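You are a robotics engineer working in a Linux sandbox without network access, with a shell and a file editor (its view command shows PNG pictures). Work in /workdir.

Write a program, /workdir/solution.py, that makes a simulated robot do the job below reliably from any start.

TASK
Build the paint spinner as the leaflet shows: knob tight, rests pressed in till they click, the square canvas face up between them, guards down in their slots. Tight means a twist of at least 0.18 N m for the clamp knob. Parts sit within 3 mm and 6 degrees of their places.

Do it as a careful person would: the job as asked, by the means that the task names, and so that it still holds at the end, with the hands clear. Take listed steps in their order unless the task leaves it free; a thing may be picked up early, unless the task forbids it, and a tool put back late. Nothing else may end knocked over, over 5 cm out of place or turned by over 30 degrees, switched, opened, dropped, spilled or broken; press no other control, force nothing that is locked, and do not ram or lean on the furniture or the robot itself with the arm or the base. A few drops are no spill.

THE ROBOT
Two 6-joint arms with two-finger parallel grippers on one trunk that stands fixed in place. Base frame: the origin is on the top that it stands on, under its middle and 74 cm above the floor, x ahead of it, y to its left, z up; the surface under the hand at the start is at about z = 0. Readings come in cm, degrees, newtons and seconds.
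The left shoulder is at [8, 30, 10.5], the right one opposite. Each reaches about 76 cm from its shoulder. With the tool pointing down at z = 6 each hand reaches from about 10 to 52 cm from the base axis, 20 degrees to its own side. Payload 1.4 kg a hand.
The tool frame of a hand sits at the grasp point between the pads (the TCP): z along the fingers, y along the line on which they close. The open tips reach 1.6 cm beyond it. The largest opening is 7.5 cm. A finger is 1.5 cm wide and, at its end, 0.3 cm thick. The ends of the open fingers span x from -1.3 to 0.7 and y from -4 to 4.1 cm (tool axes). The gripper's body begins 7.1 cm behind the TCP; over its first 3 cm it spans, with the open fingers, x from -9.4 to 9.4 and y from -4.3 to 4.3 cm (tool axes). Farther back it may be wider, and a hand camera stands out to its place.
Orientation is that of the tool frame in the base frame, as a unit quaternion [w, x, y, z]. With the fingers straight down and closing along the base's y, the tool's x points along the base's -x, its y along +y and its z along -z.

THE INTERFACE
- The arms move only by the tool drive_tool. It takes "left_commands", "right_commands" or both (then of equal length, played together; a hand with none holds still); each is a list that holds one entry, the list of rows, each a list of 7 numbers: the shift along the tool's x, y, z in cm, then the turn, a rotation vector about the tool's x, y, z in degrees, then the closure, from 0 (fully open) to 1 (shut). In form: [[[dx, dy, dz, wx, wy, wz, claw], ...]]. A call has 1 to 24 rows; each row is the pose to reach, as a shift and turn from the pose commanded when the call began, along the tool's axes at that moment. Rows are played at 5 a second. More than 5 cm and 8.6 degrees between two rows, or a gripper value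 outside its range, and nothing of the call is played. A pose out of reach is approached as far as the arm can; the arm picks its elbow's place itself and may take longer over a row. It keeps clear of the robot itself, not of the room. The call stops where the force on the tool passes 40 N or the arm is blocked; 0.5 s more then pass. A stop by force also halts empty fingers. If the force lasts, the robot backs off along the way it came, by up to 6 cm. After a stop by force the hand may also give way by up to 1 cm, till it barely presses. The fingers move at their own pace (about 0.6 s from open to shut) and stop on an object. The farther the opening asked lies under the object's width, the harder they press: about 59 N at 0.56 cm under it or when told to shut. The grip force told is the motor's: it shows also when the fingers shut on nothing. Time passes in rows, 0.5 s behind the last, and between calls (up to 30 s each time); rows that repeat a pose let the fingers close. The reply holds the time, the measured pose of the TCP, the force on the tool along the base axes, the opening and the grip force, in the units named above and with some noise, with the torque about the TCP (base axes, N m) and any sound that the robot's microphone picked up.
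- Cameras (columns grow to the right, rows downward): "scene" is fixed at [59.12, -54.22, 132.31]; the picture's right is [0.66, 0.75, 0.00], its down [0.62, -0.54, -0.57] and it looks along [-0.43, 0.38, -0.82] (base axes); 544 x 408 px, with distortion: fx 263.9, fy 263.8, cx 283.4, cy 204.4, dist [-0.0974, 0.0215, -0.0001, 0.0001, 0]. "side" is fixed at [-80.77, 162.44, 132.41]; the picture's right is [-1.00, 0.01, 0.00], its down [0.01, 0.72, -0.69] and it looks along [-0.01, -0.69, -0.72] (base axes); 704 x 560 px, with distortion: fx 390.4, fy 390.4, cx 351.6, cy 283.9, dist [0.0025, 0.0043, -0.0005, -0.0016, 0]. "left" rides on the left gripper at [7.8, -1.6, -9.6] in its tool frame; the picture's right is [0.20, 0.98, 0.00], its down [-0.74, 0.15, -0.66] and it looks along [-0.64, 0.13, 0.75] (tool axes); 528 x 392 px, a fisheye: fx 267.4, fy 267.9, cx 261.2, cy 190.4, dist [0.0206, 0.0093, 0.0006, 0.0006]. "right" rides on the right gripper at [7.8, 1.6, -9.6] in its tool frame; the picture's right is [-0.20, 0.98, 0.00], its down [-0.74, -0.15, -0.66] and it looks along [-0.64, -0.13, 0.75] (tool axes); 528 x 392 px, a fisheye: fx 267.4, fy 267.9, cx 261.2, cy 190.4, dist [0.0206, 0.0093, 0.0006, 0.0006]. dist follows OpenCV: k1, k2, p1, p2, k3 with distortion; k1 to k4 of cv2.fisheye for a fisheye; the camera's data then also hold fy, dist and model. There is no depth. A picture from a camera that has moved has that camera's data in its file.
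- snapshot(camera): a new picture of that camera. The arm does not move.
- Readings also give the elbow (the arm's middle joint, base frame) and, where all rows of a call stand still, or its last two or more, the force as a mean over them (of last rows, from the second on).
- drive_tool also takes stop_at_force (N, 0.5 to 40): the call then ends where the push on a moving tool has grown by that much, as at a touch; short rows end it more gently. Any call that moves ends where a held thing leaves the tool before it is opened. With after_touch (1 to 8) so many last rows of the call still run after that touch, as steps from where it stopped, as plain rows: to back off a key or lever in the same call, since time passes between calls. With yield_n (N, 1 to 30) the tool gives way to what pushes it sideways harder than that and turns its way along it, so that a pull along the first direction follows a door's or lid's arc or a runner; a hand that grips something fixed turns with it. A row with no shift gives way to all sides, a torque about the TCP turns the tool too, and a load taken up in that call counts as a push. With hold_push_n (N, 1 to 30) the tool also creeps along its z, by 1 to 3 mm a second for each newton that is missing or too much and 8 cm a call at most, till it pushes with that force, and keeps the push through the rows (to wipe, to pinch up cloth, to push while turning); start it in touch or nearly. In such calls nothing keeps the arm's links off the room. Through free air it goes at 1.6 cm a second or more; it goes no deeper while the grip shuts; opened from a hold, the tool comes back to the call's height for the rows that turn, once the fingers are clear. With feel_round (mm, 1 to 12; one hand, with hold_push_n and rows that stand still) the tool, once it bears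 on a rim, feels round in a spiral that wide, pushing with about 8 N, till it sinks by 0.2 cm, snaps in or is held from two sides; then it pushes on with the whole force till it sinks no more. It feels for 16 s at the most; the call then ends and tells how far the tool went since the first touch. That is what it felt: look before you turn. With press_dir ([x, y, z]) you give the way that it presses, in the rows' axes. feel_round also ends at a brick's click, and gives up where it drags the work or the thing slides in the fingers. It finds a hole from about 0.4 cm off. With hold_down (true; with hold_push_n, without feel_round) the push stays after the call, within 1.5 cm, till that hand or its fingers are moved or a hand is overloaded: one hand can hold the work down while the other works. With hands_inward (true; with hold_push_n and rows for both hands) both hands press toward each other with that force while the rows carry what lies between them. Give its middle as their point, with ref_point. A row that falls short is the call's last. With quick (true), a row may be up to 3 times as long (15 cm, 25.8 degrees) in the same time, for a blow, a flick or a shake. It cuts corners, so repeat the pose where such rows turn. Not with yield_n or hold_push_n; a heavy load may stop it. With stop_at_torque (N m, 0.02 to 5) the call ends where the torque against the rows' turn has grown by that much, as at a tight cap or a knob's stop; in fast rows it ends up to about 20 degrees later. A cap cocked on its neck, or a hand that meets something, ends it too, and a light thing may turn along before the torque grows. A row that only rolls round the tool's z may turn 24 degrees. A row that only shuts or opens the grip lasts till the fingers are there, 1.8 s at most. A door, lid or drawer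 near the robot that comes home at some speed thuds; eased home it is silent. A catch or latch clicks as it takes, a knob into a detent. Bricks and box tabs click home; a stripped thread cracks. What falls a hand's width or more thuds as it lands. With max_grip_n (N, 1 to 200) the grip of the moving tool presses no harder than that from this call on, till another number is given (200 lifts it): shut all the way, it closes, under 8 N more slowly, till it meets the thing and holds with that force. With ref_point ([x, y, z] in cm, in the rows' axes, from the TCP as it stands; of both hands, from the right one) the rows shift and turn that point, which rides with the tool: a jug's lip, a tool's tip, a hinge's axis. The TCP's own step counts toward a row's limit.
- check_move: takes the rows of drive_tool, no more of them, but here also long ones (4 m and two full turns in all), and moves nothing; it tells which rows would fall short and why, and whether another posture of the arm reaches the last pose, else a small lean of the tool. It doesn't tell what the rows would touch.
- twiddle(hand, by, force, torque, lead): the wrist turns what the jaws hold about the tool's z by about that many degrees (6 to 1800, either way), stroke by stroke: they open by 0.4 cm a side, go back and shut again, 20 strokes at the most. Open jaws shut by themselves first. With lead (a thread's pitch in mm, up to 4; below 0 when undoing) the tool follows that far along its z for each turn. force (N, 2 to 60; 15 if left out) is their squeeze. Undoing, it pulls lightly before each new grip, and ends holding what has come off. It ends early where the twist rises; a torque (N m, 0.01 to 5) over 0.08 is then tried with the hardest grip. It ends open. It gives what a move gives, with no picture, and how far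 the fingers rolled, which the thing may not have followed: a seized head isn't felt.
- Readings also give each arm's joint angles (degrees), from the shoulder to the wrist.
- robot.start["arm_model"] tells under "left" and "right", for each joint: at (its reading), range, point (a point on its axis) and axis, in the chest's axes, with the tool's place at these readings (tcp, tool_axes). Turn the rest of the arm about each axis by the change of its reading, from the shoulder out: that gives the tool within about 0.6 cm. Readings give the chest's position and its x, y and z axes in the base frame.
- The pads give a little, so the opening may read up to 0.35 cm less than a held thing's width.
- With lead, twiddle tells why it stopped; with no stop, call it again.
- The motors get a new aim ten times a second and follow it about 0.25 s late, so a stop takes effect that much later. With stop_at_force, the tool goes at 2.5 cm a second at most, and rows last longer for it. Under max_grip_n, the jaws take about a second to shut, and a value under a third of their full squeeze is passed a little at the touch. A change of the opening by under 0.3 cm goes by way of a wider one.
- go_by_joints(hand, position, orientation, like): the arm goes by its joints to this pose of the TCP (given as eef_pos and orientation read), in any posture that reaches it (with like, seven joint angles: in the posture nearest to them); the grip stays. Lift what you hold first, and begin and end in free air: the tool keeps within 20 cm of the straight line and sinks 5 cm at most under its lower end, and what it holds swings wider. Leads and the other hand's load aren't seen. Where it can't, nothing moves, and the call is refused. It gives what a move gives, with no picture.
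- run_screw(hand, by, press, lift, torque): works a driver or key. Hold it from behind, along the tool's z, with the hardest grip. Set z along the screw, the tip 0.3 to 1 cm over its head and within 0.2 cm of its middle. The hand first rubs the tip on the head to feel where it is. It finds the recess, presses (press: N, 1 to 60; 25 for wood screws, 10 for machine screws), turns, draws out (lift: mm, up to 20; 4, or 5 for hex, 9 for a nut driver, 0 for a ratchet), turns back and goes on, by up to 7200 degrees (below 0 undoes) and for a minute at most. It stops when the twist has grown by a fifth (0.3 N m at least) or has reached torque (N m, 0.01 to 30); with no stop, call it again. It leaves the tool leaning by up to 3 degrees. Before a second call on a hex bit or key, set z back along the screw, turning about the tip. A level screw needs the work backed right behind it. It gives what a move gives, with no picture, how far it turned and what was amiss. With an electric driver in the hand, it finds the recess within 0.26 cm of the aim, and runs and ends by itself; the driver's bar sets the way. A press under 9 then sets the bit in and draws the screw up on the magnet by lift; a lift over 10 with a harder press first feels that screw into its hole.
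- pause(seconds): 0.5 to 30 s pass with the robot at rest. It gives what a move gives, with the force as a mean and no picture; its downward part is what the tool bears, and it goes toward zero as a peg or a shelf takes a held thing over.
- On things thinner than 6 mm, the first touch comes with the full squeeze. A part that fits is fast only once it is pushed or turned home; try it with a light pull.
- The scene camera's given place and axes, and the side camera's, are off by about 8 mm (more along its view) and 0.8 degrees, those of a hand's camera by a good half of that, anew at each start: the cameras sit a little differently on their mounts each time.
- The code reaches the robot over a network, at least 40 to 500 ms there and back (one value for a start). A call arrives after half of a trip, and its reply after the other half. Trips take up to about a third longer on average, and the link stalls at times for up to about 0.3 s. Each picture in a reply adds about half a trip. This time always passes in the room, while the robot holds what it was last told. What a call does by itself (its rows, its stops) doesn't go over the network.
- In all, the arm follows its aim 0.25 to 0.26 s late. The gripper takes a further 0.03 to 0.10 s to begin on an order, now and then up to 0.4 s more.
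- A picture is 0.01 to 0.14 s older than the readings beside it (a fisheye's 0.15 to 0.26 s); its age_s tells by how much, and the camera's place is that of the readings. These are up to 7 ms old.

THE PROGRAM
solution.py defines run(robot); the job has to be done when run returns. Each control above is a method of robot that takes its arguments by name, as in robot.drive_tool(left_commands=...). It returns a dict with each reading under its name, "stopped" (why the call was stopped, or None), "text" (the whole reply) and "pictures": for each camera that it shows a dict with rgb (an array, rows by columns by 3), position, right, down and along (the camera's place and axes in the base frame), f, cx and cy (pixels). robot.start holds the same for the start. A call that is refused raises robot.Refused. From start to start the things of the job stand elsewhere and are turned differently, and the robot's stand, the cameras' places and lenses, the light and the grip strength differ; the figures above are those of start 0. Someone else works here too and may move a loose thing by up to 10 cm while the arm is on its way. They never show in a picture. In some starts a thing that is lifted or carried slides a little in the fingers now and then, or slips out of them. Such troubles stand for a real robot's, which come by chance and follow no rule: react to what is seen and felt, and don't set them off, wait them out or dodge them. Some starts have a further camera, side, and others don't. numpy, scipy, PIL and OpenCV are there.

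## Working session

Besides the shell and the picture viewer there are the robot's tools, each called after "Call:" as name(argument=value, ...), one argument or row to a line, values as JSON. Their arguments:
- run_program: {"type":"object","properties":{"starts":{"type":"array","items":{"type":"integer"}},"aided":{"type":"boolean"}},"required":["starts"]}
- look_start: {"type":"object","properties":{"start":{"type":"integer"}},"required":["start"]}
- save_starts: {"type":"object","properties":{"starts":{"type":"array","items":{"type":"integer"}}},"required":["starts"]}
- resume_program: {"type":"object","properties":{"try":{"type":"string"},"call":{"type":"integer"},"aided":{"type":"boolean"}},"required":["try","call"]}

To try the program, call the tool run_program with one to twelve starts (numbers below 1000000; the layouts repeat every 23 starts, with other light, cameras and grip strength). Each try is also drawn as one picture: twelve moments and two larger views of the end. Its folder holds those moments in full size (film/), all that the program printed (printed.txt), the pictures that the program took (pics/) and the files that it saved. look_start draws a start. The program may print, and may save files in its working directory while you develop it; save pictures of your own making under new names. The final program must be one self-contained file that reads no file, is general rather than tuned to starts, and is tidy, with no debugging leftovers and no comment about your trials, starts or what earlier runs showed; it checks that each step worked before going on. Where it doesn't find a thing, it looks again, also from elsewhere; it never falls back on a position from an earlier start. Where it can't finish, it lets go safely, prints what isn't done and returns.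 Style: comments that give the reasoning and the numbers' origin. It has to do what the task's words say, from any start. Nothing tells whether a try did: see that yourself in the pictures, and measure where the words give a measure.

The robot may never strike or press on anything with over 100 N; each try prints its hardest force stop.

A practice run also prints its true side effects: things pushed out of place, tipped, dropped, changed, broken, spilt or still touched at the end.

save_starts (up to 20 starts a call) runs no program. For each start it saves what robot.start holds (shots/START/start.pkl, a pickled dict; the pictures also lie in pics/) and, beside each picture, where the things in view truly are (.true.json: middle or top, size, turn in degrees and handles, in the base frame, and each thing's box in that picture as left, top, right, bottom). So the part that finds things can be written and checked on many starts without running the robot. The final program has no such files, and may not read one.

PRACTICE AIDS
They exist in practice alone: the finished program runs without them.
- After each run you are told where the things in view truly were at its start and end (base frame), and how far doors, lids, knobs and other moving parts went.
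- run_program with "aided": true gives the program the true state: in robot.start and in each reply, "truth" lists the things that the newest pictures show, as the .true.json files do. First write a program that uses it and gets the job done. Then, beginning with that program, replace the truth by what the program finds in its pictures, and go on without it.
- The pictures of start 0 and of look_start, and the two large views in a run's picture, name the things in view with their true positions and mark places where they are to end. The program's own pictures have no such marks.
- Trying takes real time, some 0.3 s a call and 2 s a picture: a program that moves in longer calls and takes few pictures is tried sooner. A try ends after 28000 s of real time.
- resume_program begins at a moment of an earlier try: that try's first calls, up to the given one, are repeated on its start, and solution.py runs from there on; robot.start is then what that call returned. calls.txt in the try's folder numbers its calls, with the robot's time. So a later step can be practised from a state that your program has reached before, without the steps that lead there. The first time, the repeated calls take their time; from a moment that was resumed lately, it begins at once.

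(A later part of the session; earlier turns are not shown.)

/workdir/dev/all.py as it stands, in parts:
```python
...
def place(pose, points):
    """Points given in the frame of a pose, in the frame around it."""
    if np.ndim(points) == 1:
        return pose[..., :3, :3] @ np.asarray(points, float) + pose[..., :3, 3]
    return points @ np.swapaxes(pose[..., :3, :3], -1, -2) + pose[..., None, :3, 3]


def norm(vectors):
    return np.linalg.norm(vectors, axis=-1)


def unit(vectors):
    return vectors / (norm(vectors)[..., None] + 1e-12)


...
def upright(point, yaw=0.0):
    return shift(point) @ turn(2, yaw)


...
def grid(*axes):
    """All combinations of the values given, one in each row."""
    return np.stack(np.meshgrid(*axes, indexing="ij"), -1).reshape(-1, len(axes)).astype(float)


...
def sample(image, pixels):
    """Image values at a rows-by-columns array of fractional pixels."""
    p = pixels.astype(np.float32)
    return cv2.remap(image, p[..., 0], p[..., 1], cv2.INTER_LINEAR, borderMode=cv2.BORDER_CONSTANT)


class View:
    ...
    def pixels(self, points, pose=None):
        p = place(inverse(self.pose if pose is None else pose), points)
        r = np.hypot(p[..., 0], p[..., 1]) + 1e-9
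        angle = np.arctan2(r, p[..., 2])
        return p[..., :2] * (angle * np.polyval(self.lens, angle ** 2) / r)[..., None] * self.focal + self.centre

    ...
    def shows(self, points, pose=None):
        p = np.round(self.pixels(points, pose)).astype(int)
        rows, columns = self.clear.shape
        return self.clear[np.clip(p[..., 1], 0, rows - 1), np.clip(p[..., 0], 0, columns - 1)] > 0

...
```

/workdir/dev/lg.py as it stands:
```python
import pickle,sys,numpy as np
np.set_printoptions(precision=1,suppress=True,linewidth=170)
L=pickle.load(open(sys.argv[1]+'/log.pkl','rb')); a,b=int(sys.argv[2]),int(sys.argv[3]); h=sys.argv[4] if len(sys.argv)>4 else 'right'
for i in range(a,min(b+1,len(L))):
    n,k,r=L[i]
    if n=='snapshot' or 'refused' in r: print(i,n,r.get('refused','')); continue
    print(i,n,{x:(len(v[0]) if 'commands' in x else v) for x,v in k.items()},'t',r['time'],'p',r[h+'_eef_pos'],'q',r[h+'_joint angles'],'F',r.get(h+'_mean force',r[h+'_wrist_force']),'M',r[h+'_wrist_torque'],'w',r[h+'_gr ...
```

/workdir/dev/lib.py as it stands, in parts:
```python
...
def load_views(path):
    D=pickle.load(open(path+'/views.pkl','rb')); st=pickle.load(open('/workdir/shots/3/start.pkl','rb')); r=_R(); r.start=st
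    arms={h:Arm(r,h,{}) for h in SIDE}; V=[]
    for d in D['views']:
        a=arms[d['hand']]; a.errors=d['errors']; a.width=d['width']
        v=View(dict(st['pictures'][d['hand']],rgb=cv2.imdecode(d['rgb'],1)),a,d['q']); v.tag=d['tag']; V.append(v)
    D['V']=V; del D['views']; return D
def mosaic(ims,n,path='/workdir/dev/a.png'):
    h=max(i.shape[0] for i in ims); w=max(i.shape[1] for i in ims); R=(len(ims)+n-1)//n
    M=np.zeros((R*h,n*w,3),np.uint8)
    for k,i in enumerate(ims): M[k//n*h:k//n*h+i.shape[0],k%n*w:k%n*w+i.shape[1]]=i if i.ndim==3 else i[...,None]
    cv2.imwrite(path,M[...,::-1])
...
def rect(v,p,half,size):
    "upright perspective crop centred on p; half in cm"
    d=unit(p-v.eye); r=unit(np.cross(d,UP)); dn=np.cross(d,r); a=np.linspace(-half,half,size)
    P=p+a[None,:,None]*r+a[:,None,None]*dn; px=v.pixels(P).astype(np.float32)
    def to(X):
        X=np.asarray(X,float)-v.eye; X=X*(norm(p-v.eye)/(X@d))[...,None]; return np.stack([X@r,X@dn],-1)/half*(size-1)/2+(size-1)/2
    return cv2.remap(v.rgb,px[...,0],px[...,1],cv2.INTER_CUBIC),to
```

Call:
run_program(
  starts=[1,2,5,8,9,12,13,15],
  aided=true,
)

```text
start 1: the program ran to its end; ended at 253 s after 100 calls; force stops 0; side effects: none; picture: runs/008_start1/film.png
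truly, at the start (base frame, cm): spinner base middle [34.5, -14.0, 3.8], turned -90.0 degrees; ball bearing middle [31.1, -38.3, 1.6], turned -1.0 degrees; ball bearing middle [21.5, -56.0, 0.4], turned 160.0 degrees; brass spacer middle [20.5, -22.7, 0.8], turned -91.0 degrees; spinner hub middle [29.7, -54.7, 3.1], turned -28.0 degrees; black spinner arm middle [11.3, -13.6, 0.6], turned 86.0 degrees; orange spinner arm middle [17.1, -18.8, 0.6], turned -90.0 degrees; square canvas middle [41.2, -37.2, 4.2], turned -89.0 degrees; splash guard middle [28.5, 15.9, 7.5], turned -10.0 degrees; splash guard middle [27.8, 12.0, 7.5], turned -10.0 degrees; splash guard middle [27.1, 8.1, 7.5], turned -10.0 degrees; splash guard middle [26.4, 4.1, 7.5], turned -10.0 degrees; clamp knob middle [31.4, -44.0, 2.2], turned 91.0 degrees; canvas rest middle [19.2, -38.3, 2.2], turned 91.0 degrees; canvas rest middle [25.0, -38.3, 2.2], turned 91.0 degrees; canvas rest middle [19.2, -44.1, 2.2], turned 91.0 degrees
truly, at the end (base frame, cm): spinner base middle [34.5, -14.0, 3.8], turned -90.0 degrees; ball bearing middle [31.1, -38.3, 1.6], turned -1.0 degrees; ball bearing middle [21.5, -56.0, 0.4], turned 160.0 degrees; brass spacer middle [20.5, -22.7, 0.8], turned -91.0 degrees; spinner hub middle [29.7, -54.7, 3.1], turned -28.0 degrees; black spinner arm middle [11.3, -13.6, 0.6], turned 86.0 degrees; orange spinner arm middle [17.1, -18.8, 0.6], turned -90.0 degrees; square canvas middle [41.2, -37.2, 4.2], turned -89.0 degrees; splash guard middle [28.5, 15.9, 7.5], turned -10.0 degrees; splash guard middle [27.8, 12.0, 7.5], turned -10.0 degrees; splash guard middle [27.1, 8.1, 7.5], turned -10.0 degrees; splash guard middle [26.4, 4.1, 7.5], turned -10.0 degrees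; clamp knob middle [31.4, -44.0, 2.2], turned 91.0 degrees; canvas rest middle [19.2, -38.3, 2.2], turned 91.0 degrees; canvas rest middle [25.0, -38.3, 2.2], turned 91.0 degrees; canvas rest middle [19.2, -44.1, 2.2], turned 91.0 degrees

start 2: the program ran to its end; ended at 225 s after 88 calls; force stops 0; side effects: none; picture: runs/008_start2/film.png
truly, at the start (base frame, cm): spinner base middle [35.8, -28.0, 3.8], turned -88.0 degrees; ball bearing middle [9.4, -42.3, 0.4], turned -39.0 degrees; ball bearing middle [13.2, -34.1, 0.4], turned 171.0 degrees; spinner hub middle [45.9, -63.3, 3.1], turned -1.0 degrees; black spinner arm middle [17.3, -21.6, 0.6], turned 80.0 degrees; orange spinner arm middle [6.6, -59.6, 0.6], turned -68.0 degrees; square canvas middle [46.8, -53.5, 4.2], turned -90.0 degrees; splash guard middle [37.9, 4.4, 7.5], turned -17.0 degrees; splash guard middle [36.7, 0.5, 7.5], turned -17.0 degrees; splash guard middle [35.5, -3.3, 7.5], turned -17.0 degrees; splash guard middle [34.3, -7.1, 7.5], turned -17.0 degrees; clamp knob middle [39.1, -60.5, 1.7], turned 128.0 degrees; canvas rest middle [23.1, -54.0, 2.2], turned 90.0 degrees; canvas rest middle [28.9, -54.0, 2.2], turned 90.0 degrees; canvas rest middle [23.1, -59.8, 2.2], turned 90.0 degrees; canvas rest middle [28.9, -59.8, 2.2], turned 90.0 degrees
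truly, at the end (base frame, cm): spinner base middle [35.8, -28.0, 3.8], turned -88.0 degrees; ball bearing middle [9.4, -42.3, 0.4], turned -39.0 degrees; ball bearing middle [13.2, -34.1, 0.4], turned 171.0 degrees; brass spacer middle [35.2, -52.9, 1.9], turned 37.0 degrees; spinner hub middle [45.9, -63.3, 3.1], turned -1.0 degrees; black spinner arm middle [17.3, -21.6, 0.6], turned 80.0 degrees; orange spinner arm middle [6.6, -59.6, 0.6], turned -68.0 degrees; square canvas middle [46.8, -53.5, 4.2], turned -90.0 degrees; splash guard middle [37.9, 4.4, 7.5], turned -17.0 degrees; splash guard middle [36.7, 0.5, 7.5], turned -17.0 degrees; splash guard middle [35.5, -3.3, 7.5], turned -17.0 degrees; splash guard middle [34.3, -7.1, 7.5], turned -17.0 degrees; clamp knob middle [39.1, -60.5, 1.7], turned 128.0 degrees; canvas rest middle [23.1, -54.0, 2.2], turned 90.0 degrees; canvas rest middle [28.9, -54.0, 2.2], turned 90.0 degrees; canvas rest middle [23.1, -59.8, 2.2], turned 90.0 degrees

start 5: the program ran to its end; ended at 211 s after 86 calls; force stops 0; side effects: none; picture: runs/008_start5/film.png
truly, at the start (base frame, cm): spinner base middle [38.4, 0.1, 3.8], turned -90.0 degrees; ball bearing middle [39.2, -38.2, 0.4], turned 53.0 degrees; ball bearing middle [31.5, -19.5, 1.6], turned 34.0 degrees; brass spacer middle [18.8, 9.6, 0.7], turned 170.0 degrees; spinner hub middle [14.9, -14.1, 3.1], turned -91.0 degrees; black spinner arm middle [14.0, 24.8, 0.6], turned -86.0 degrees; orange spinner arm middle [14.1, -3.5, 0.6], turned 32.0 degrees; square canvas middle [44.4, -21.5, 4.2], turned -85.0 degrees; splash guard middle [44.0, 32.8, 7.5], turned -1.0 degrees; splash guard middle [44.0, 28.8, 7.5], turned -1.0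 degrees; splash guard middle [43.9, 24.8, 7.5], turned -1.0 degrees; splash guard middle [43.8, 20.8, 7.5], turned -1.0 degrees; clamp knob middle [37.5, -31.6, 2.2], turned -76.0 degrees; canvas rest middle [23.1, -24.0, 2.2], turned 90.0 degrees; canvas rest middle [28.9, -24.0, 2.2], turned 90.0 degrees; canvas rest middle [23.1, -29.8, 2.2], turned 90.0 degrees
truly, at the end (base frame, cm): spinner base middle [38.4, 0.1, 3.8], turned -90.0 degrees; ball bearing middle [39.2, -38.2, 0.4], turned 53.0 degrees; ball bearing middle [31.5, -19.5, 1.6], turned 34.0 degrees; brass spacer middle [18.8, 9.6, 0.7], turned 170.0 degrees; spinner hub middle [14.9, -14.1, 3.1], turned -91.0 degrees; black spinner arm middle [14.0, 24.8, 0.6], turned -86.0 degrees; orange spinner arm middle [14.1, -3.5, 0.6], turned 32.0 degrees; square canvas middle [44.4, -21.5, 4.2], turned -85.0 degrees; splash guard middle [44.0, 32.8, 7.5], turned -1.0 degrees; splash guard middle [44.0, 28.8, 7.5], turned -1.0 degrees; splash guard middle [43.9, 24.8, 7.5], turned -1.0 degrees; splash guard middle [43.8, 20.8, 7.5], turned -1.0 degrees; clamp knob middle [37.5, -31.6, 2.2], turned -76.0 degrees; canvas rest middle [23.1, -24.0, 2.2], turned 90.0 degrees; canvas rest middle [28.9, -24.0, 2.2], turned 90.0 degrees; canvas rest middle [23.1, -29.8, 2.2], turned 90.0 degrees

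start 8: the program ran to its end; ended at 200 s after 88 calls; force stops 0; side effects: none; picture: runs/008_start8/film.png
truly, at the start (base frame, cm): spinner base middle [40.1, -9.7, 3.8], turned -92.0 degrees; ball bearing middle [19.0, -10.7, 1.2], turned -8.0 degrees; ball bearing middle [14.5, -16.3, 0.4], turned -83.0 degrees; brass spacer middle [32.7, -44.4, 0.7], turned 52.0 degrees; spinner hub middle [36.0, -27.8, 4.3], turned 26.0 degrees; black spinner arm middle [13.1, 1.1, 0.6], turned -92.0 degrees; orange spinner arm middle [20.9, -13.0, 0.6], turned -89.0 degrees; square canvas middle [46.9, -35.8, 4.2], turned -92.0 degrees; splash guard middle [38.9, 24.5, 7.5], turned 20.0 degrees; splash guard middle [40.3, 20.7, 7.5], turned 20.0 degrees; splash guard middle [41.7, 17.0, 7.5], turned 20.0 degrees; splash guard middle [43.1, 13.2, 7.5], turned 20.0 degrees; clamp knob middle [35.3, -39.8, 2.2], turned 90.0 degrees; canvas rest middle [23.1, -34.0, 2.2], turned 90.0 degrees; canvas rest middle [28.9, -34.0, 2.2], turned 90.0 degrees; canvas rest middle [23.1, -39.8, 2.2], turned 90.0 degrees
truly, at the end (base frame, cm): spinner base middle [40.1, -9.7, 3.8], turned -92.0 degrees; ball bearing middle [19.0, -10.7, 1.2], turned -8.0 degrees; ball bearing middle [14.5, -16.3, 0.4], turned -83.0 degrees; brass spacer middle [32.7, -44.4, 0.7], turned 52.0 degrees; spinner hub middle [36.0, -27.8, 4.3], turned 26.0 degrees; black spinner arm middle [13.1, 1.1, 0.6], turned -92.0 degrees; orange spinner arm middle [20.9, -13.0, 0.6], turned -89.0 degrees; square canvas middle [46.9, -35.8, 4.2], turned -92.0 degrees; splash guard middle [38.9, 24.5, 7.5], turned 20.0 degrees; splash guard middle [40.3, 20.7, 7.5], turned 20.0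 degrees; splash guard middle [41.7, 17.0, 7.5], turned 20.0 degrees; splash guard middle [43.1, 13.2, 7.5], turned 20.0 degrees; clamp knob middle [35.3, -39.8, 2.2], turned 90.0 degrees; canvas rest middle [23.1, -34.0, 2.2], turned 90.0 degrees; canvas rest middle [28.9, -34.0, 2.2], turned 90.0 degrees; canvas rest middle [23.1, -39.8, 2.2], turned 90.0 degrees

start 9: the program ran to its end; ended at 234 s after 89 calls; force stops 0; side effects: none; picture: runs/008_start9/film.png
truly, at the start (base frame, cm): spinner base middle [39.0, 1.2, 3.8], turned -93.0 degrees; ball bearing middle [18.9, -39.7, 0.4], turned -168.0 degrees; ball bearing middle [19.5, 1.2, 0.4], turned 10.0 degrees; brass spacer middle [43.3, -34.1, 0.7], turned -20.0 degrees; spinner hub middle [35.6, -22.3, 4.3], turned 89.0 degrees; black spinner arm middle [15.1, 11.8, 0.6], turned -140.0 degrees; orange spinner arm middle [13.8, -15.3, 0.6], turned -111.0 degrees; square canvas middle [47.1, -22.8, 4.2], turned -91.0 degrees; splash guard middle [49.0, 34.0, 7.5], turned -22.0 degrees; splash guard middle [47.5, 30.3, 7.5], turned -22.0 degrees; splash guard middle [45.9, 26.6, 7.5], turned -22.0 degrees; splash guard middle [44.4, 22.9, 7.5], turned -22.0 degrees; clamp knob middle [40.3, -30.0, 1.6], turned -84.0 degrees; canvas rest middle [23.4, -23.0, 2.2], turned 89.0 degrees; canvas rest middle [29.2, -23.1, 2.2], turned 89.0 degrees; canvas rest middle [23.3, -28.8, 2.2], turned 89.0 degrees
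truly, at the end (base frame, cm): spinner base middle [39.0, 1.2, 3.8], turned -93.0 degrees; ball bearing middle [18.9, -39.7, 0.4], turned -168.0 degrees; ball bearing middle [19.5, 1.2, 0.4], turned 10.0 degrees; brass spacer middle [43.3, -34.1, 0.7], turned -20.0 degrees; spinner hub middle [35.6, -22.3, 4.3], turned 89.0 degrees; black spinner arm middle [15.1, 11.8, 0.6], turned -140.0 degrees; orange spinner arm middle [13.8, -15.3, 0.6], turned -111.0 degrees; square canvas middle [47.1, -22.8, 4.2], turned -91.0 degrees; splash guard middle [49.0, 34.0, 7.5], turned -22.0 degrees; splash guard middle [47.5, 30.3, 7.5], turned -22.0 degrees; splash guard middle [45.9, 26.6, 7.5], turned -22.0 degrees; splash guard middle [44.4, 22.9, 7.5], turned -22.0 degrees; clamp knob middle [40.3, -30.0, 1.6], turned -84.0 degrees; canvas rest middle [23.4, -23.0, 2.2], turned 89.0 degrees; canvas rest middle [29.2, -23.1, 2.2], turned 89.0 degrees; canvas rest middle [23.3, -28.8, 2.2], turned 89.0 degrees

start 12: the program ran to its end; ended at 219 s after 91 calls; force stops 0; side effects: none; picture: runs/008_start12/film.png
truly, at the start (base frame, cm): spinner base middle [39.7, 0.1, 3.8], turned -93.0 degrees; ball bearing middle [14.0, 10.4, 1.2], turned 26.0 degrees; ball bearing middle [6.4, -16.4, 0.4], turned 64.0 degrees; brass spacer middle [14.4, -10.5, 0.7], turned -176.0 degrees; spinner hub middle [29.3, -36.6, 3.1], turned 111.0 degrees; black spinner arm middle [53.5, 30.8, 0.6], turned -159.0 degrees; orange spinner arm middle [14.2, 8.6, 0.6], turned -163.0 degrees; square canvas middle [46.4, -23.8, 4.2], turned -87.0 degrees; splash guard middle [29.5, 30.9, 7.5], turned 3.0 degrees; splash guard middle [29.6, 27.0, 7.5], turned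 3.0 degrees; splash guard middle [29.7, 23.1, 7.5], turned 3.0 degrees; splash guard middle [29.7, 19.0, 7.5], turned 3.0 degrees; clamp knob middle [35.3, -29.8, 2.2], turned 90.0 degrees; canvas rest middle [23.1, -24.0, 2.2], turned 90.0 degrees; canvas rest middle [28.9, -24.0, 2.2], turned 90.0 degrees; canvas rest middle [23.1, -29.8, 2.2], turned 90.0 degrees
truly, at the end (base frame, cm): spinner base middle [39.7, 0.1, 3.8], turned -93.0 degrees; ball bearing middle [14.0, 10.4, 1.2], turned 26.0 degrees; ball bearing middle [6.4, -16.4, 0.4], turned 64.0 degrees; brass spacer middle [14.4, -10.5, 0.7], turned -176.0 degrees; spinner hub middle [29.3, -36.6, 3.1], turned 111.0 degrees; black spinner arm middle [53.5, 30.8, 0.6], turned -159.0 degrees; orange spinner arm middle [14.2, 8.6, 0.6], turned -163.0 degrees; square canvas middle [46.4, -23.8, 4.2], turned -87.0 degrees; splash guard middle [29.5, 30.9, 7.5], turned 3.0 degrees; splash guard middle [29.6, 27.0, 7.5], turned 3.0 degrees; splash guard middle [29.7, 23.1, 7.5], turned 3.0 degrees; splash guard middle [29.7, 19.0, 7.5], turned 3.0 degrees; clamp knob middle [35.3, -29.8, 2.2], turned 90.0 degrees; canvas rest middle [23.1, -24.0, 2.2], turned 90.0 degrees; canvas rest middle [28.9, -24.0, 2.2], turned 90.0 degrees; canvas rest middle [23.1, -29.8, 2.2], turned 90.0 degrees

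start 13: the program ran to its end; ended at 198 s after 82 calls; force stops 0; side effects: none; picture: runs/008_start13/film.png
truly, at the start (base frame, cm): spinner base middle [39.5, -19.0, 3.8], turned -90.0 degrees; brass spacer middle [32.9, -36.6, 0.8], turned -73.0 degrees; spinner hub middle [24.4, -42.6, 4.3], turned 98.0 degrees; black spinner arm middle [13.0, -11.4, 0.6], turned 179.0 degrees; orange spinner arm middle [18.9, -24.4, 0.6], turned -95.0 degrees; square canvas middle [45.2, -44.7, 4.2], turned -71.0 degrees; splash guard middle [28.8, 11.4, 7.5], turned -8.0 degrees; splash guard middle [28.3, 7.4, 7.5], turned -8.0 degrees; splash guard middle [27.8, 3.5, 7.5], turned -8.0 degrees; splash guard middle [27.3, -0.5, 7.5], turned -8.0 degrees; clamp knob middle [33.4, -53.0, 2.2], turned 171.0 degrees; canvas rest middle [19.9, -49.1, 2.2], turned 106.0 degrees; canvas rest middle [25.5, -47.4, 2.2], turned 106.0 degrees; canvas rest middle [21.6, -54.6, 2.2], turned 106.0 degrees; canvas rest middle [27.2, -53.0, 2.2], turned 106.0 degrees; short divider middle [41.5, 28.8, 0.5], turned -90.0 degrees
truly, at the end (base frame, cm): spinner base middle [39.5, -19.0, 3.8], turned -90.0 degrees; ball bearing middle [18.7, -18.8, 1.6], turned 62.0 degrees; ball bearing middle [16.5, -32.5, 1.2], turned -83.0 degrees; brass spacer middle [32.9, -36.6, 0.8], turned -73.0 degrees; spinner hub middle [24.4, -42.6, 4.3], turned 98.0 degrees; black spinner arm middle [13.0, -11.4, 0.6], turned 179.0 degrees; orange spinner arm middle [18.9, -24.4, 0.6], turned -95.0 degrees; square canvas middle [45.2, -44.7, 4.2], turned -71.0 degrees; splash guard middle [28.8, 11.4, 7.5], turned -8.0 degrees; splash guard middle [28.3, 7.4, 7.5],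 turned -8.0 degrees; splash guard middle [27.8, 3.5, 7.5], turned -8.0 degrees; splash guard middle [27.3, -0.5, 7.5], turned -8.0 degrees; clamp knob middle [33.4, -53.0, 2.2], turned 171.0 degrees; canvas rest middle [19.9, -49.1, 2.2], turned 106.0 degrees; canvas rest middle [25.5, -47.4, 2.2], turned 106.0 degrees; canvas rest middle [21.6, -54.6, 2.2], turned 106.0 degrees

start 15: the program ran to its end; ended at 220 s after 82 calls; force stops 0; side effects: none; picture: runs/008_start15/film.png
truly, at the start (base frame, cm): spinner base middle [39.5, -9.0, 3.8], turned -90.0 degrees; ball bearing middle [15.9, -32.9, 0.4], turned -32.0 degrees; ball bearing middle [48.1, -49.9, 0.4], turned 96.0 degrees; brass spacer middle [15.8, -14.9, 0.7], turned 55.0 degrees; spinner hub middle [23.0, -13.9, 4.3], turned -172.0 degrees; black spinner arm middle [10.1, -14.2, 0.6], turned -141.0 degrees; orange spinner arm middle [22.2, -13.0, 0.6], turned -90.0 degrees; square canvas middle [46.8, -33.5, 4.2], turned -90.0 degrees; splash guard middle [45.6, 20.9, 7.5], turned -16.0 degrees; splash guard middle [44.5, 17.1, 7.5], turned -16.0 degrees; splash guard middle [43.4, 13.2, 7.5], turned -16.0 degrees; splash guard middle [42.3, 9.4, 7.5], turned -16.0 degrees; clamp knob middle [35.7, -39.8, 2.2], turned 86.0 degrees; canvas rest middle [24.0, -33.2, 2.2], turned 86.0 degrees; canvas rest middle [29.8, -33.6, 2.2], turned 86.0 degrees; canvas rest middle [23.6, -39.0, 2.2], turned 86.0 degrees
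truly, at the end (base frame, cm): spinner base middle [39.5, -9.0, 3.8], turned -90.0 degrees; ball bearing middle [15.9, -32.9, 0.4], turned -32.0 degrees; ball bearing middle [48.1, -49.9, 0.4], turned 96.0 degrees; brass spacer middle [15.8, -14.9, 0.7], turned 55.0 degrees; spinner hub middle [23.0, -13.9, 4.3], turned -172.0 degrees; black spinner arm middle [10.1, -14.2, 0.6], turned -141.0 degrees; orange spinner arm middle [22.2, -13.0, 0.6], turned -90.0 degrees; square canvas middle [46.8, -33.5, 4.2], turned -90.0 degrees; splash guard middle [45.6, 20.9, 7.5], turned -16.0 degrees; splash guard middle [44.5, 17.1, 7.5], turned -16.0 degrees; splash guard middle [43.4, 13.2, 7.5], turned -16.0 degrees; splash guard middle [42.3, 9.4, 7.5], turned -16.0 degrees; clamp knob middle [35.7, -39.8, 2.2], turned 86.0 degrees; canvas rest middle [24.0, -33.2, 2.2], turned 86.0 degrees; canvas rest middle [29.8, -33.6, 2.2], turned 86.0 degrees; canvas rest middle [23.6, -39.0, 2.2], turned 86.0 degrees
```

```bash
cd /workdir; for d in runs/008_*; do echo $d; grep -v cover $d/notes.txt | sed 's/np.int64//g' | cut -c1-220 | tail -n +3; done
```

```text
runs/008_start1
[25 59s] base [ 34.74 -14.29   0.  ] 0.08 [ 0.   -0.19  0.15 -1.02  0.06 -4.66 -0.    0.   -0.06] [(21), (21), (20), (18), (16), (21), (21)]
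[85 224s] [-0.4   0.2  -0.16  2.64 -2.01  2.98  1.11 -0.52 -0.02] [(18), (11), (8), (12), (8), (9), (11)]
[100 253s] real 245 cpu 38 {'drive_tool': 149, 'snapshot': 51}
runs/008_start12
[29 80s] base [39.7  -0.38  0.  ] -4.07 [-0.    0.26 -0.3   0.73  1.53 -0.79  0.   -0.   -0.09] [(21), (21), (14), (18), (15), (20), (20)]
[73 181s] [-0.42  0.04 -0.02  0.95  1.07  0.24  0.79 -0.01 -0.08] [(18), (15), (21), (12), (19), (9), (20)]
[91 219s] real 207 cpu 32 {'drive_tool': 126, 'snapshot': 40}
runs/008_start13
[24 63s] base [ 39.12 -18.65   0.  ] 0.33 [ 0.   -0.14 -0.06  0.29 -1.05  2.1   0.    0.   -0.06] [(21), (18), (17), (18), (11), (18), (21)]
[66 165s] [ 0.32  0.14  0.17  0.23 -1.29  5.3  -0.42 -0.2  -0.08] [(20), (17), (9), (13), (16), (15), (17)]
[82 198s] real 183 cpu 24 {'drive_tool': 112, 'snapshot': 40}
runs/008_start15
[23 67s] base [39.77 -9.1   0.  ] -0.11 [ 0.   -0.34  0.02 -0.96  0.3   0.54 -0.    0.   -0.08] [(12), (16), (14), (13), (18), (14), (11)]
[67 189s] [ 0.23  0.3  -0.31 -3.16 -0.87  0.3  -1.21 -0.18  0.12] [(21), (11), (18), (16), (19), (17), (16)]
[82 220s] real 204 cpu 29 {'drive_tool': 120, 'snapshot': 44}
runs/008_start2
[25 62s] base [ 34.81 -27.93   0.  ] 2.23 [-0.   -0.14  0.13  1.79  0.09  0.87  0.   -0.    0.  ] [(18), (21), (19), (19), (20), (17), (20)]
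[72 189s] [ 0.11  0.48 -0.07 -0.46 -0.23  1.38 -1.15  0.13  0.06] [(13), (18), (16), (13), (17), (18), (18)]
[88 224s] real 197 cpu 20 {'drive_tool': 123, 'snapshot': 48}
runs/008_start5
[27 68s] base [37.11  0.72  0.  ] -0.24 [ 0.    0.11 -0.12  2.39 -1.25  4.25 -0.    0.   -0.25] [(21), (20), (15), (16), (17), (18), (14)]
[71 181s] [-0.   -0.17  0.06 -0.82 -2.18  3.54 -1.71 -0.2  -0.02] [(19), (19), (18), (20), (16), (18), (19)]
[86 211s] real 188 cpu 24 {'drive_tool': 117, 'snapshot': 42}
runs/008_start8
[24 63s] base [39.7  -9.94  0.  ] -2.36 [ 0.   -0.29  0.11  0.57  1.23  3.21  0.    0.   -0.13] [(16), (14), (16), (12), (15), (20), (20)]
[73 174s] [-0.38 -0.04  0.16 -0.9  -0.91 -0.49 -0.61 -0.37 -0.01] [(12), (11), (17), (14), (13), (14), (15)]
[88 200s] real 193 cpu 29 {'drive_tool': 113, 'snapshot': 44}
runs/008_start9
[30 86s] base [39.65  1.68  0.  ] -2.28 [ 0.    0.3  -0.07 -1.78 -0.82  0.   -0.   -0.    0.1 ] [(19), (21), (11), (16), (17), (20), (18)]
[71 192s] [ 0.68  0.09 -0.04 -1.4   0.17 -0.03 -0.09  0.45  0.11] [(19), (16), (18), (18), (17), (15), (13)]
[89 234s] real 218 cpu 34 {'drive_tool': 130, 'snapshot': 47}
```

```bash
cd /workdir; python3 - <<'E'
import sys; sys.path.insert(0,'dev')
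from lib import *
ims=[]
for s in (1,2,9,12):
    D=load_views(f'runs/008_start{s}'); xs=np.arange(70,-12,-.2); ys=np.arange(65,-85,-.2)
    P=place(D['W'],grid(xs,ys,[0])); best=np.zeros(len(P)); im=np.zeros((len(P),3),np.uint8)
    for v in D['V']:
        d=v.eye-P; sh=v.shows(P)*(d[:,2]/norm(d))**3/norm(d); c=sample(v.rgb,v.pixels(P).reshape(len(xs),-1,2)).reshape(-1,3)
        m=sh>best; im[m]=c[m]; best[m]=sh[m]
    im=im.reshape(len(xs),-1,3).copy()
    for x in range(-10,70,10):
        for y in range(-80,65,10): cv2.circle(im,(int((65-y)*5),int((70-x)*5)),2,(255,0,0) if x and y else (0,0,255),-1)
    ims.append(im)
mosaic(ims,2)
E
```

```text
(no output)
```

View /workdir/dev/a.png

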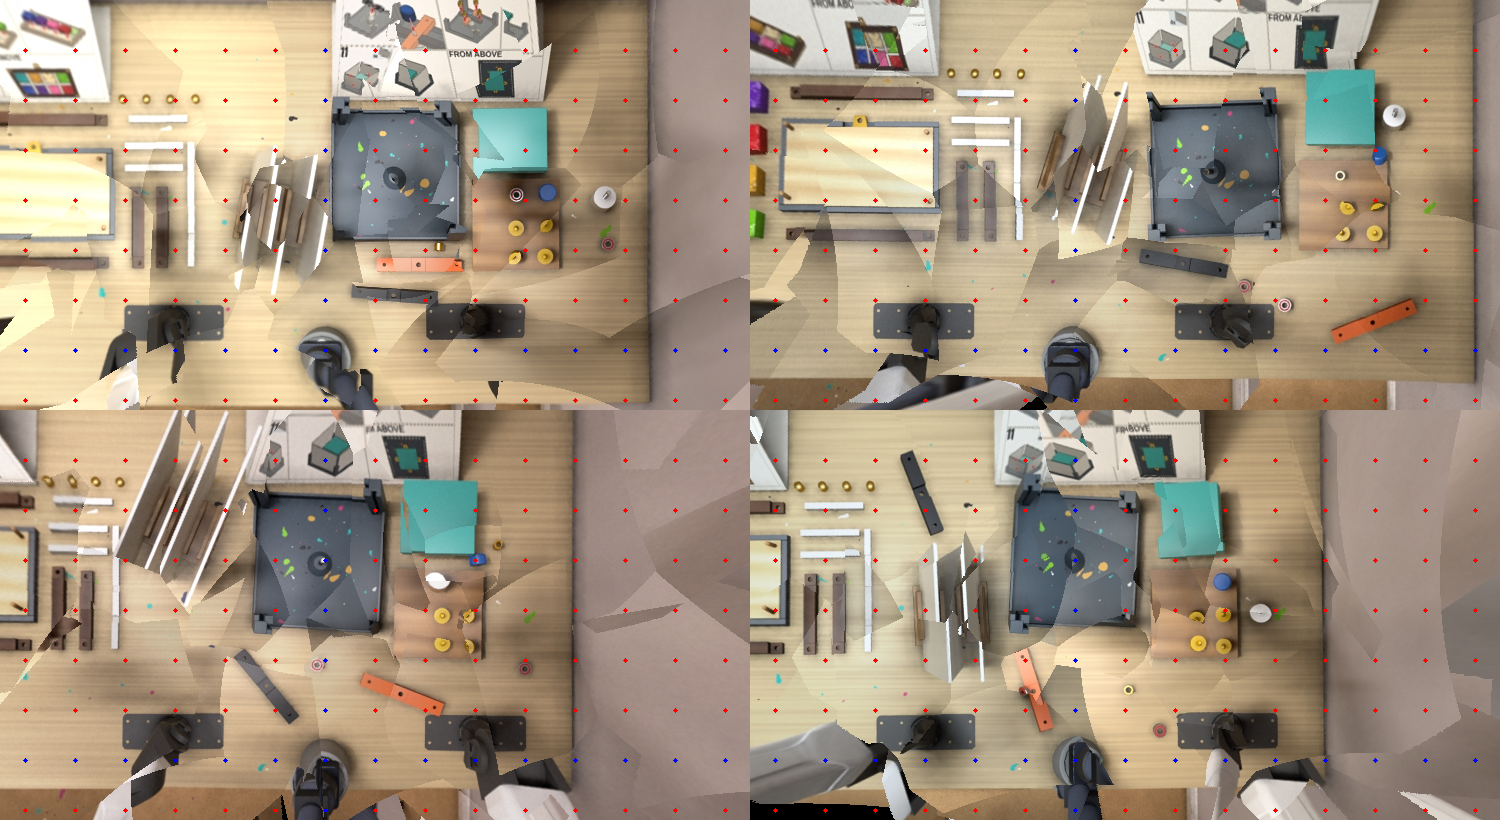

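```bash
cd /workdir && cat >> dev/lib.py <<'E'
SURVEYS=['runs/007_start0','runs/007_start3']+sorted(glob.glob('runs/008_*'))
E
python3 - <<'E'
import sys; sys.path.insert(0,'dev')
from lib import *
a=np.radians(np.arange(0,360,30)); ring=np.c_[np.cos(a),np.sin(a),0*a]
S={'ball bearing':ring*.94+[0,0,.4],'brass spacer':ring*.7+[0,0,.7],'spinner hub':ring*1.4+[0,0,.5],'black spinner arm':grid([-5,-3,3,5],[0],[.6]),'orange spinner arm':grid([-5,-3,3,5],[0],[.6]),'clamp knob':ring*.8+[0,0,.95],'canvas rest':ring*.9+[0,0,.6],'square canvas':ring*4+[0,0,.9],'spinner base':ring*6+[0,0,-2.4],'spinner parts board':ring*7+[0,0,.6],'splash guard':grid([-8,-4,0,4,8],[0],[6.5])}
A={n:[] for n in list(S)+['wood','brass side','wall']}
for p in SURVEYS:
    D=load_views(p); tr={'left':[],'right':[]}; wd={'left':[],'right':[]}
    for v in D['V']:
        def get(P,n):
            if v.shows(P).all() and norm(P[0]-v.eye)<40:
                c=np.median(sample(v.rgb,v.pixels(P)[None])[0],0)+1.; A[n].append(c); return c
        for n,pts in S.items():
            for t in D['truth'].get(n,[]):
                if t['tilt']<5:
                    F=D['W']@upright(t['centre'],t['yaw']); c=get(place(F,pts),n)
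                    if n=='spinner base' and c is not None: tr[v.arm.hand].append(c)
                    if n=='brass spacer' and unit(v.eye-F[:3,3])[2]<.9: get(F[:3,3]+.9*unit((v.eye-F[:3,3])*[1,1,0])[None],'brass side')
        c=get(place(D['base'],grid([-16,-20,-24],[-8,0,8],[0])),'wood')
        if c is not None: wd[v.arm.hand].append(c)
        get(place(D['base'],grid([-8,0,8],[-44],[0])),'wood');get(place(D['base'],grid([-8,0,8],[-64],[0])),'wall')
    f=lambda L:np.median(np.log(np.array(L)[:,[0,2]]/np.array(L)[:,[1]]),0) if L else 0
    print(p[-7:],[(f(tr[h]),f(wd[h])) for h in tr])
for n,L in A.items():
    L=np.array(L); ch=np.log(L[:,[0,2]]/L[:,[1]]); pc=lambda x:np.percentile(x,[3,15,50,85,97])
    print('%-20s'%n,len(L),'rg',pc(ch[:,0]),'bg',pc(ch[:,1]),'max',pc(L.max(1)).round())
E
```

```text
_start0 [(0, 0), (array([-0.09,  0.03]), array([ 0.16, -0.29]))]
_start3 [(array([-0.17,  0.12]), array([ 0.11, -0.22])), (array([-0.12,  0.05]), 0)]
_start1 [(0, 0), (array([-0.08,  0.06]), array([ 0.27, -0.09]))]
start12 [(0, array([ 0.14, -0.22])), (array([-0.09,  0.05]), array([ 0.13, -0.25]))]
start13 [(0, 0), (array([-0.09,  0.01]), array([ 0.12, -0.26]))]
start15 [(array([-0.15,  0.07]), 0), (array([-0.1 ,  0.03]), array([ 0.15, -0.28]))]
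_start2 [(0, 0), (array([-0.12,  0.04]), array([ 0.11, -0.24]))]
_start5 [(array([-0.12,  0.05]), 0), (array([-0.07,  0.06]), array([ 0.13, -0.19]))]
_start8 [(array([-0.02, -0.05]), 0), (array([-0.11,  0.03]), array([ 0.13, -0.26]))]
_start9 [(array([-0.08,  0.08]), array([ 0.16, -0.22])), (array([-0.08,  0.08]), array([ 0.13, -0.2 ]))]
ball bearing         97 rg [-0.8   0.2   0.4   0.62  0.76] bg [-0.25 -0.12 -0.07 -0.01  0.  ] max [100. 119. 155. 204. 232.]
brass spacer         61 rg [-0.57  0.08  0.25  0.32  0.36] bg [-1.27 -1.06 -0.71 -0.21 -0.11] max [ 94. 102. 142. 218. 241.]
spinner hub          74 rg [-0.05 -0.    0.02  0.07  0.11] bg [-0.11 -0.04 -0.01  0.    0.01] max [125. 155. 209. 254. 256.]
black spinner arm    43 rg [-0.02  0.    0.03  0.05  0.12] bg [-0.11 -0.04  0.01  0.03  0.06] max [ 40.  51.  82. 104. 114.]
orange spinner arm   58 rg [0.36 0.44 0.64 0.81 0.88] bg [-0.96 -0.77 -0.49 -0.29 -0.23] max [138. 183. 222. 254. 256.]
clamp knob           61 rg [-0.6  -0.57 -0.43 -0.25 -0.16] bg [0.34 0.41 0.49 0.53 0.55] max [104. 138. 174. 210. 220.]
canvas rest          248 rg [0.14 0.18 0.22 0.27 0.3 ] bg [-2.24 -1.83 -1.26 -0.8  -0.62] max [141. 169. 210. 240. 254.]
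square canvas        50 rg [-0.9  -0.86 -0.75 -0.62 -0.4 ] bg [-0.09 -0.08 -0.06 -0.03 -0.01] max [134. 154. 166. 186. 206.]
spinner base         83 rg [-0.16 -0.14 -0.1  -0.06 -0.02] bg [-0.06 -0.02  0.04  0.08  0.12] max [ 71.  84. 100. 125. 139.]
spinner parts board  9 rg [-0.02  0.22  0.28  0.31  0.33] bg [-0.52 -0.49 -0.39 -0.35 -0.26] max [113. 123. 155. 172. 178.]
splash guard         165 rg [-0.02  0.    0.03  0.08  0.14] bg [-0.22 -0.1  -0.04 -0.    0.01] max [101. 143. 210. 253. 256.]
wood                 64 rg [0.1  0.13 0.15 0.18 0.21] bg [-0.32 -0.3  -0.25 -0.21 -0.17] max [119. 152. 178. 217. 233.]
brass side           33 rg [-0.83  0.32  0.42  0.49  0.59] bg [-2.42 -2.11 -1.65 -0.78 -0.08] max [ 55.  77.  95. 118. 147.]Traceback (most recent call last):
  File "<stdin>", line 24, in <module>
IndexError: too many indices for array: array is 1-dimensional, but 2 were indexed
```

```bash
cd /workdir && python3 - <<'E'
import sys; sys.path.insert(0,'dev')
from lib import *
for p in SURVEYS:
    D=load_views(p); out={'left':[],'right':[]}
    P=place(D['base'],grid(np.arange(-32,14,1),np.arange(-46,40,1),[0]))
    for v in D['V']:
        m=v.shows(P)&(norm(P-v.eye)<50)
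        if m.sum()<50: continue
        c=sample(v.rgb,v.pixels(P[m])[None])[0]+8.; ch=np.log(c[:,[0,2]]/c[:,[1]]); k=(np.abs(ch-[.15,-.25]).max(1)<.14)&(c.max(1)<250)&(c[:,1]>100)
        if k.sum()>150: out[v.arm.hand].append(np.r_[np.median(ch[k],0),np.median(c[k,1])/100])
    print(p[-7:],*[(np.median(o,0),np.std(o,0)) for o in out.values()])
D=load_views('runs/008_start2'); ims=[]
for P in ([55,20,.8],[35.2,-52.9,1.9],[39.1,-60.5,1.7]):
    c=place(D['W'],np.array(P)); V=sorted([v for v in D['V'] if v.shows(c)],key=lambda v:norm(v.eye-c))[:6]; ims+=[rect(v,c,4,200)[0] for v in V]+[ims[0]*0 if ims else np.zeros((9,9,3),np.uint8)]*(6-len(V)); print([round(norm(v.eye-c)) for v in V])
D=load_views('runs/008_start13')
for P in ([32.9,-36.6,.8],[16.5,-32.5,1.2],[18.7,-18.8,1.6]):
    c=place(D['W'],np.array(P)); V=sorted([v for v in D['V'] if v.shows(c)],key=lambda v:norm(v.eye-c))[:6]; ims+=[rect(v,c,4,200)[0] for v in V]+[ims[0]*0]*(6-len(V)); print([round(norm(v.eye-c)) for v in V])
mosaic(ims,6)
E
```

```text
_start0 (array([ 0.14, -0.27,  1.81]), array([0.01, 0.01, 0.18])) (array([ 0.16, -0.28,  1.42]), array([0.02, 0.02, 0.26]))
_start3 (array([ 0.11, -0.2 ,  1.6 ]), array([0.01, 0.01, 0.17])) (array([ 0.11, -0.23,  1.59]), array([0.01, 0.01, 0.18]))
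_start1 (array([ 0.11, -0.22,  1.83]), array([0.01, 0.02, 0.26])) (array([ 0.13, -0.22,  1.58]), array([0.02, 0.02, 0.16]))
start12 (array([ 0.07, -0.19,  1.76]), array([0.01, 0.01, 0.24])) (array([ 0.14, -0.25,  1.6 ]), array([0.01, 0.01, 0.14]))
start13 (array([ 0.15, -0.29,  1.76]), array([0.01, 0.03, 0.2 ])) (array([ 0.14, -0.27,  1.68]), array([0.02, 0.03, 0.14]))
start15 (array([ 0.12, -0.24,  1.71]), array([0.01, 0.01, 0.21])) (array([ 0.16, -0.28,  1.61]), array([0.02, 0.02, 0.17]))
_start2 (array([ 0.09, -0.19,  1.71]), array([0.  , 0.01, 0.19])) (array([ 0.12, -0.23,  1.62]), array([0.01, 0.01, 0.19]))
_start5 (array([ 0.14, -0.22,  1.75]), array([0.01, 0.02, 0.2 ])) (array([ 0.14, -0.21,  1.65]), array([0.03, 0.01, 0.18]))
_start8 (array([ 0.23, -0.35,  1.51]), array([0.01, 0.01, 0.14])) (array([ 0.13, -0.26,  1.53]), array([0.01, 0.01, 0.2 ]))
_start9 (array([ 0.14, -0.2 ,  1.73]), array([0.  , 0.01, 0.12])) (array([ 0.16, -0.22,  1.6 ]), array([0.01, 0.02, 0.18]))
[33, 34, 37, 39, 44, 50]
[29, 31, 31, 32, 35, 40]
[30, 32, 34, 37, 41, 41]
[30, 33, 35, 40, 47, 50]
[32, 36, 36, 36, 38, 39]
[31, 33, 33, 35, 35, 35]
```

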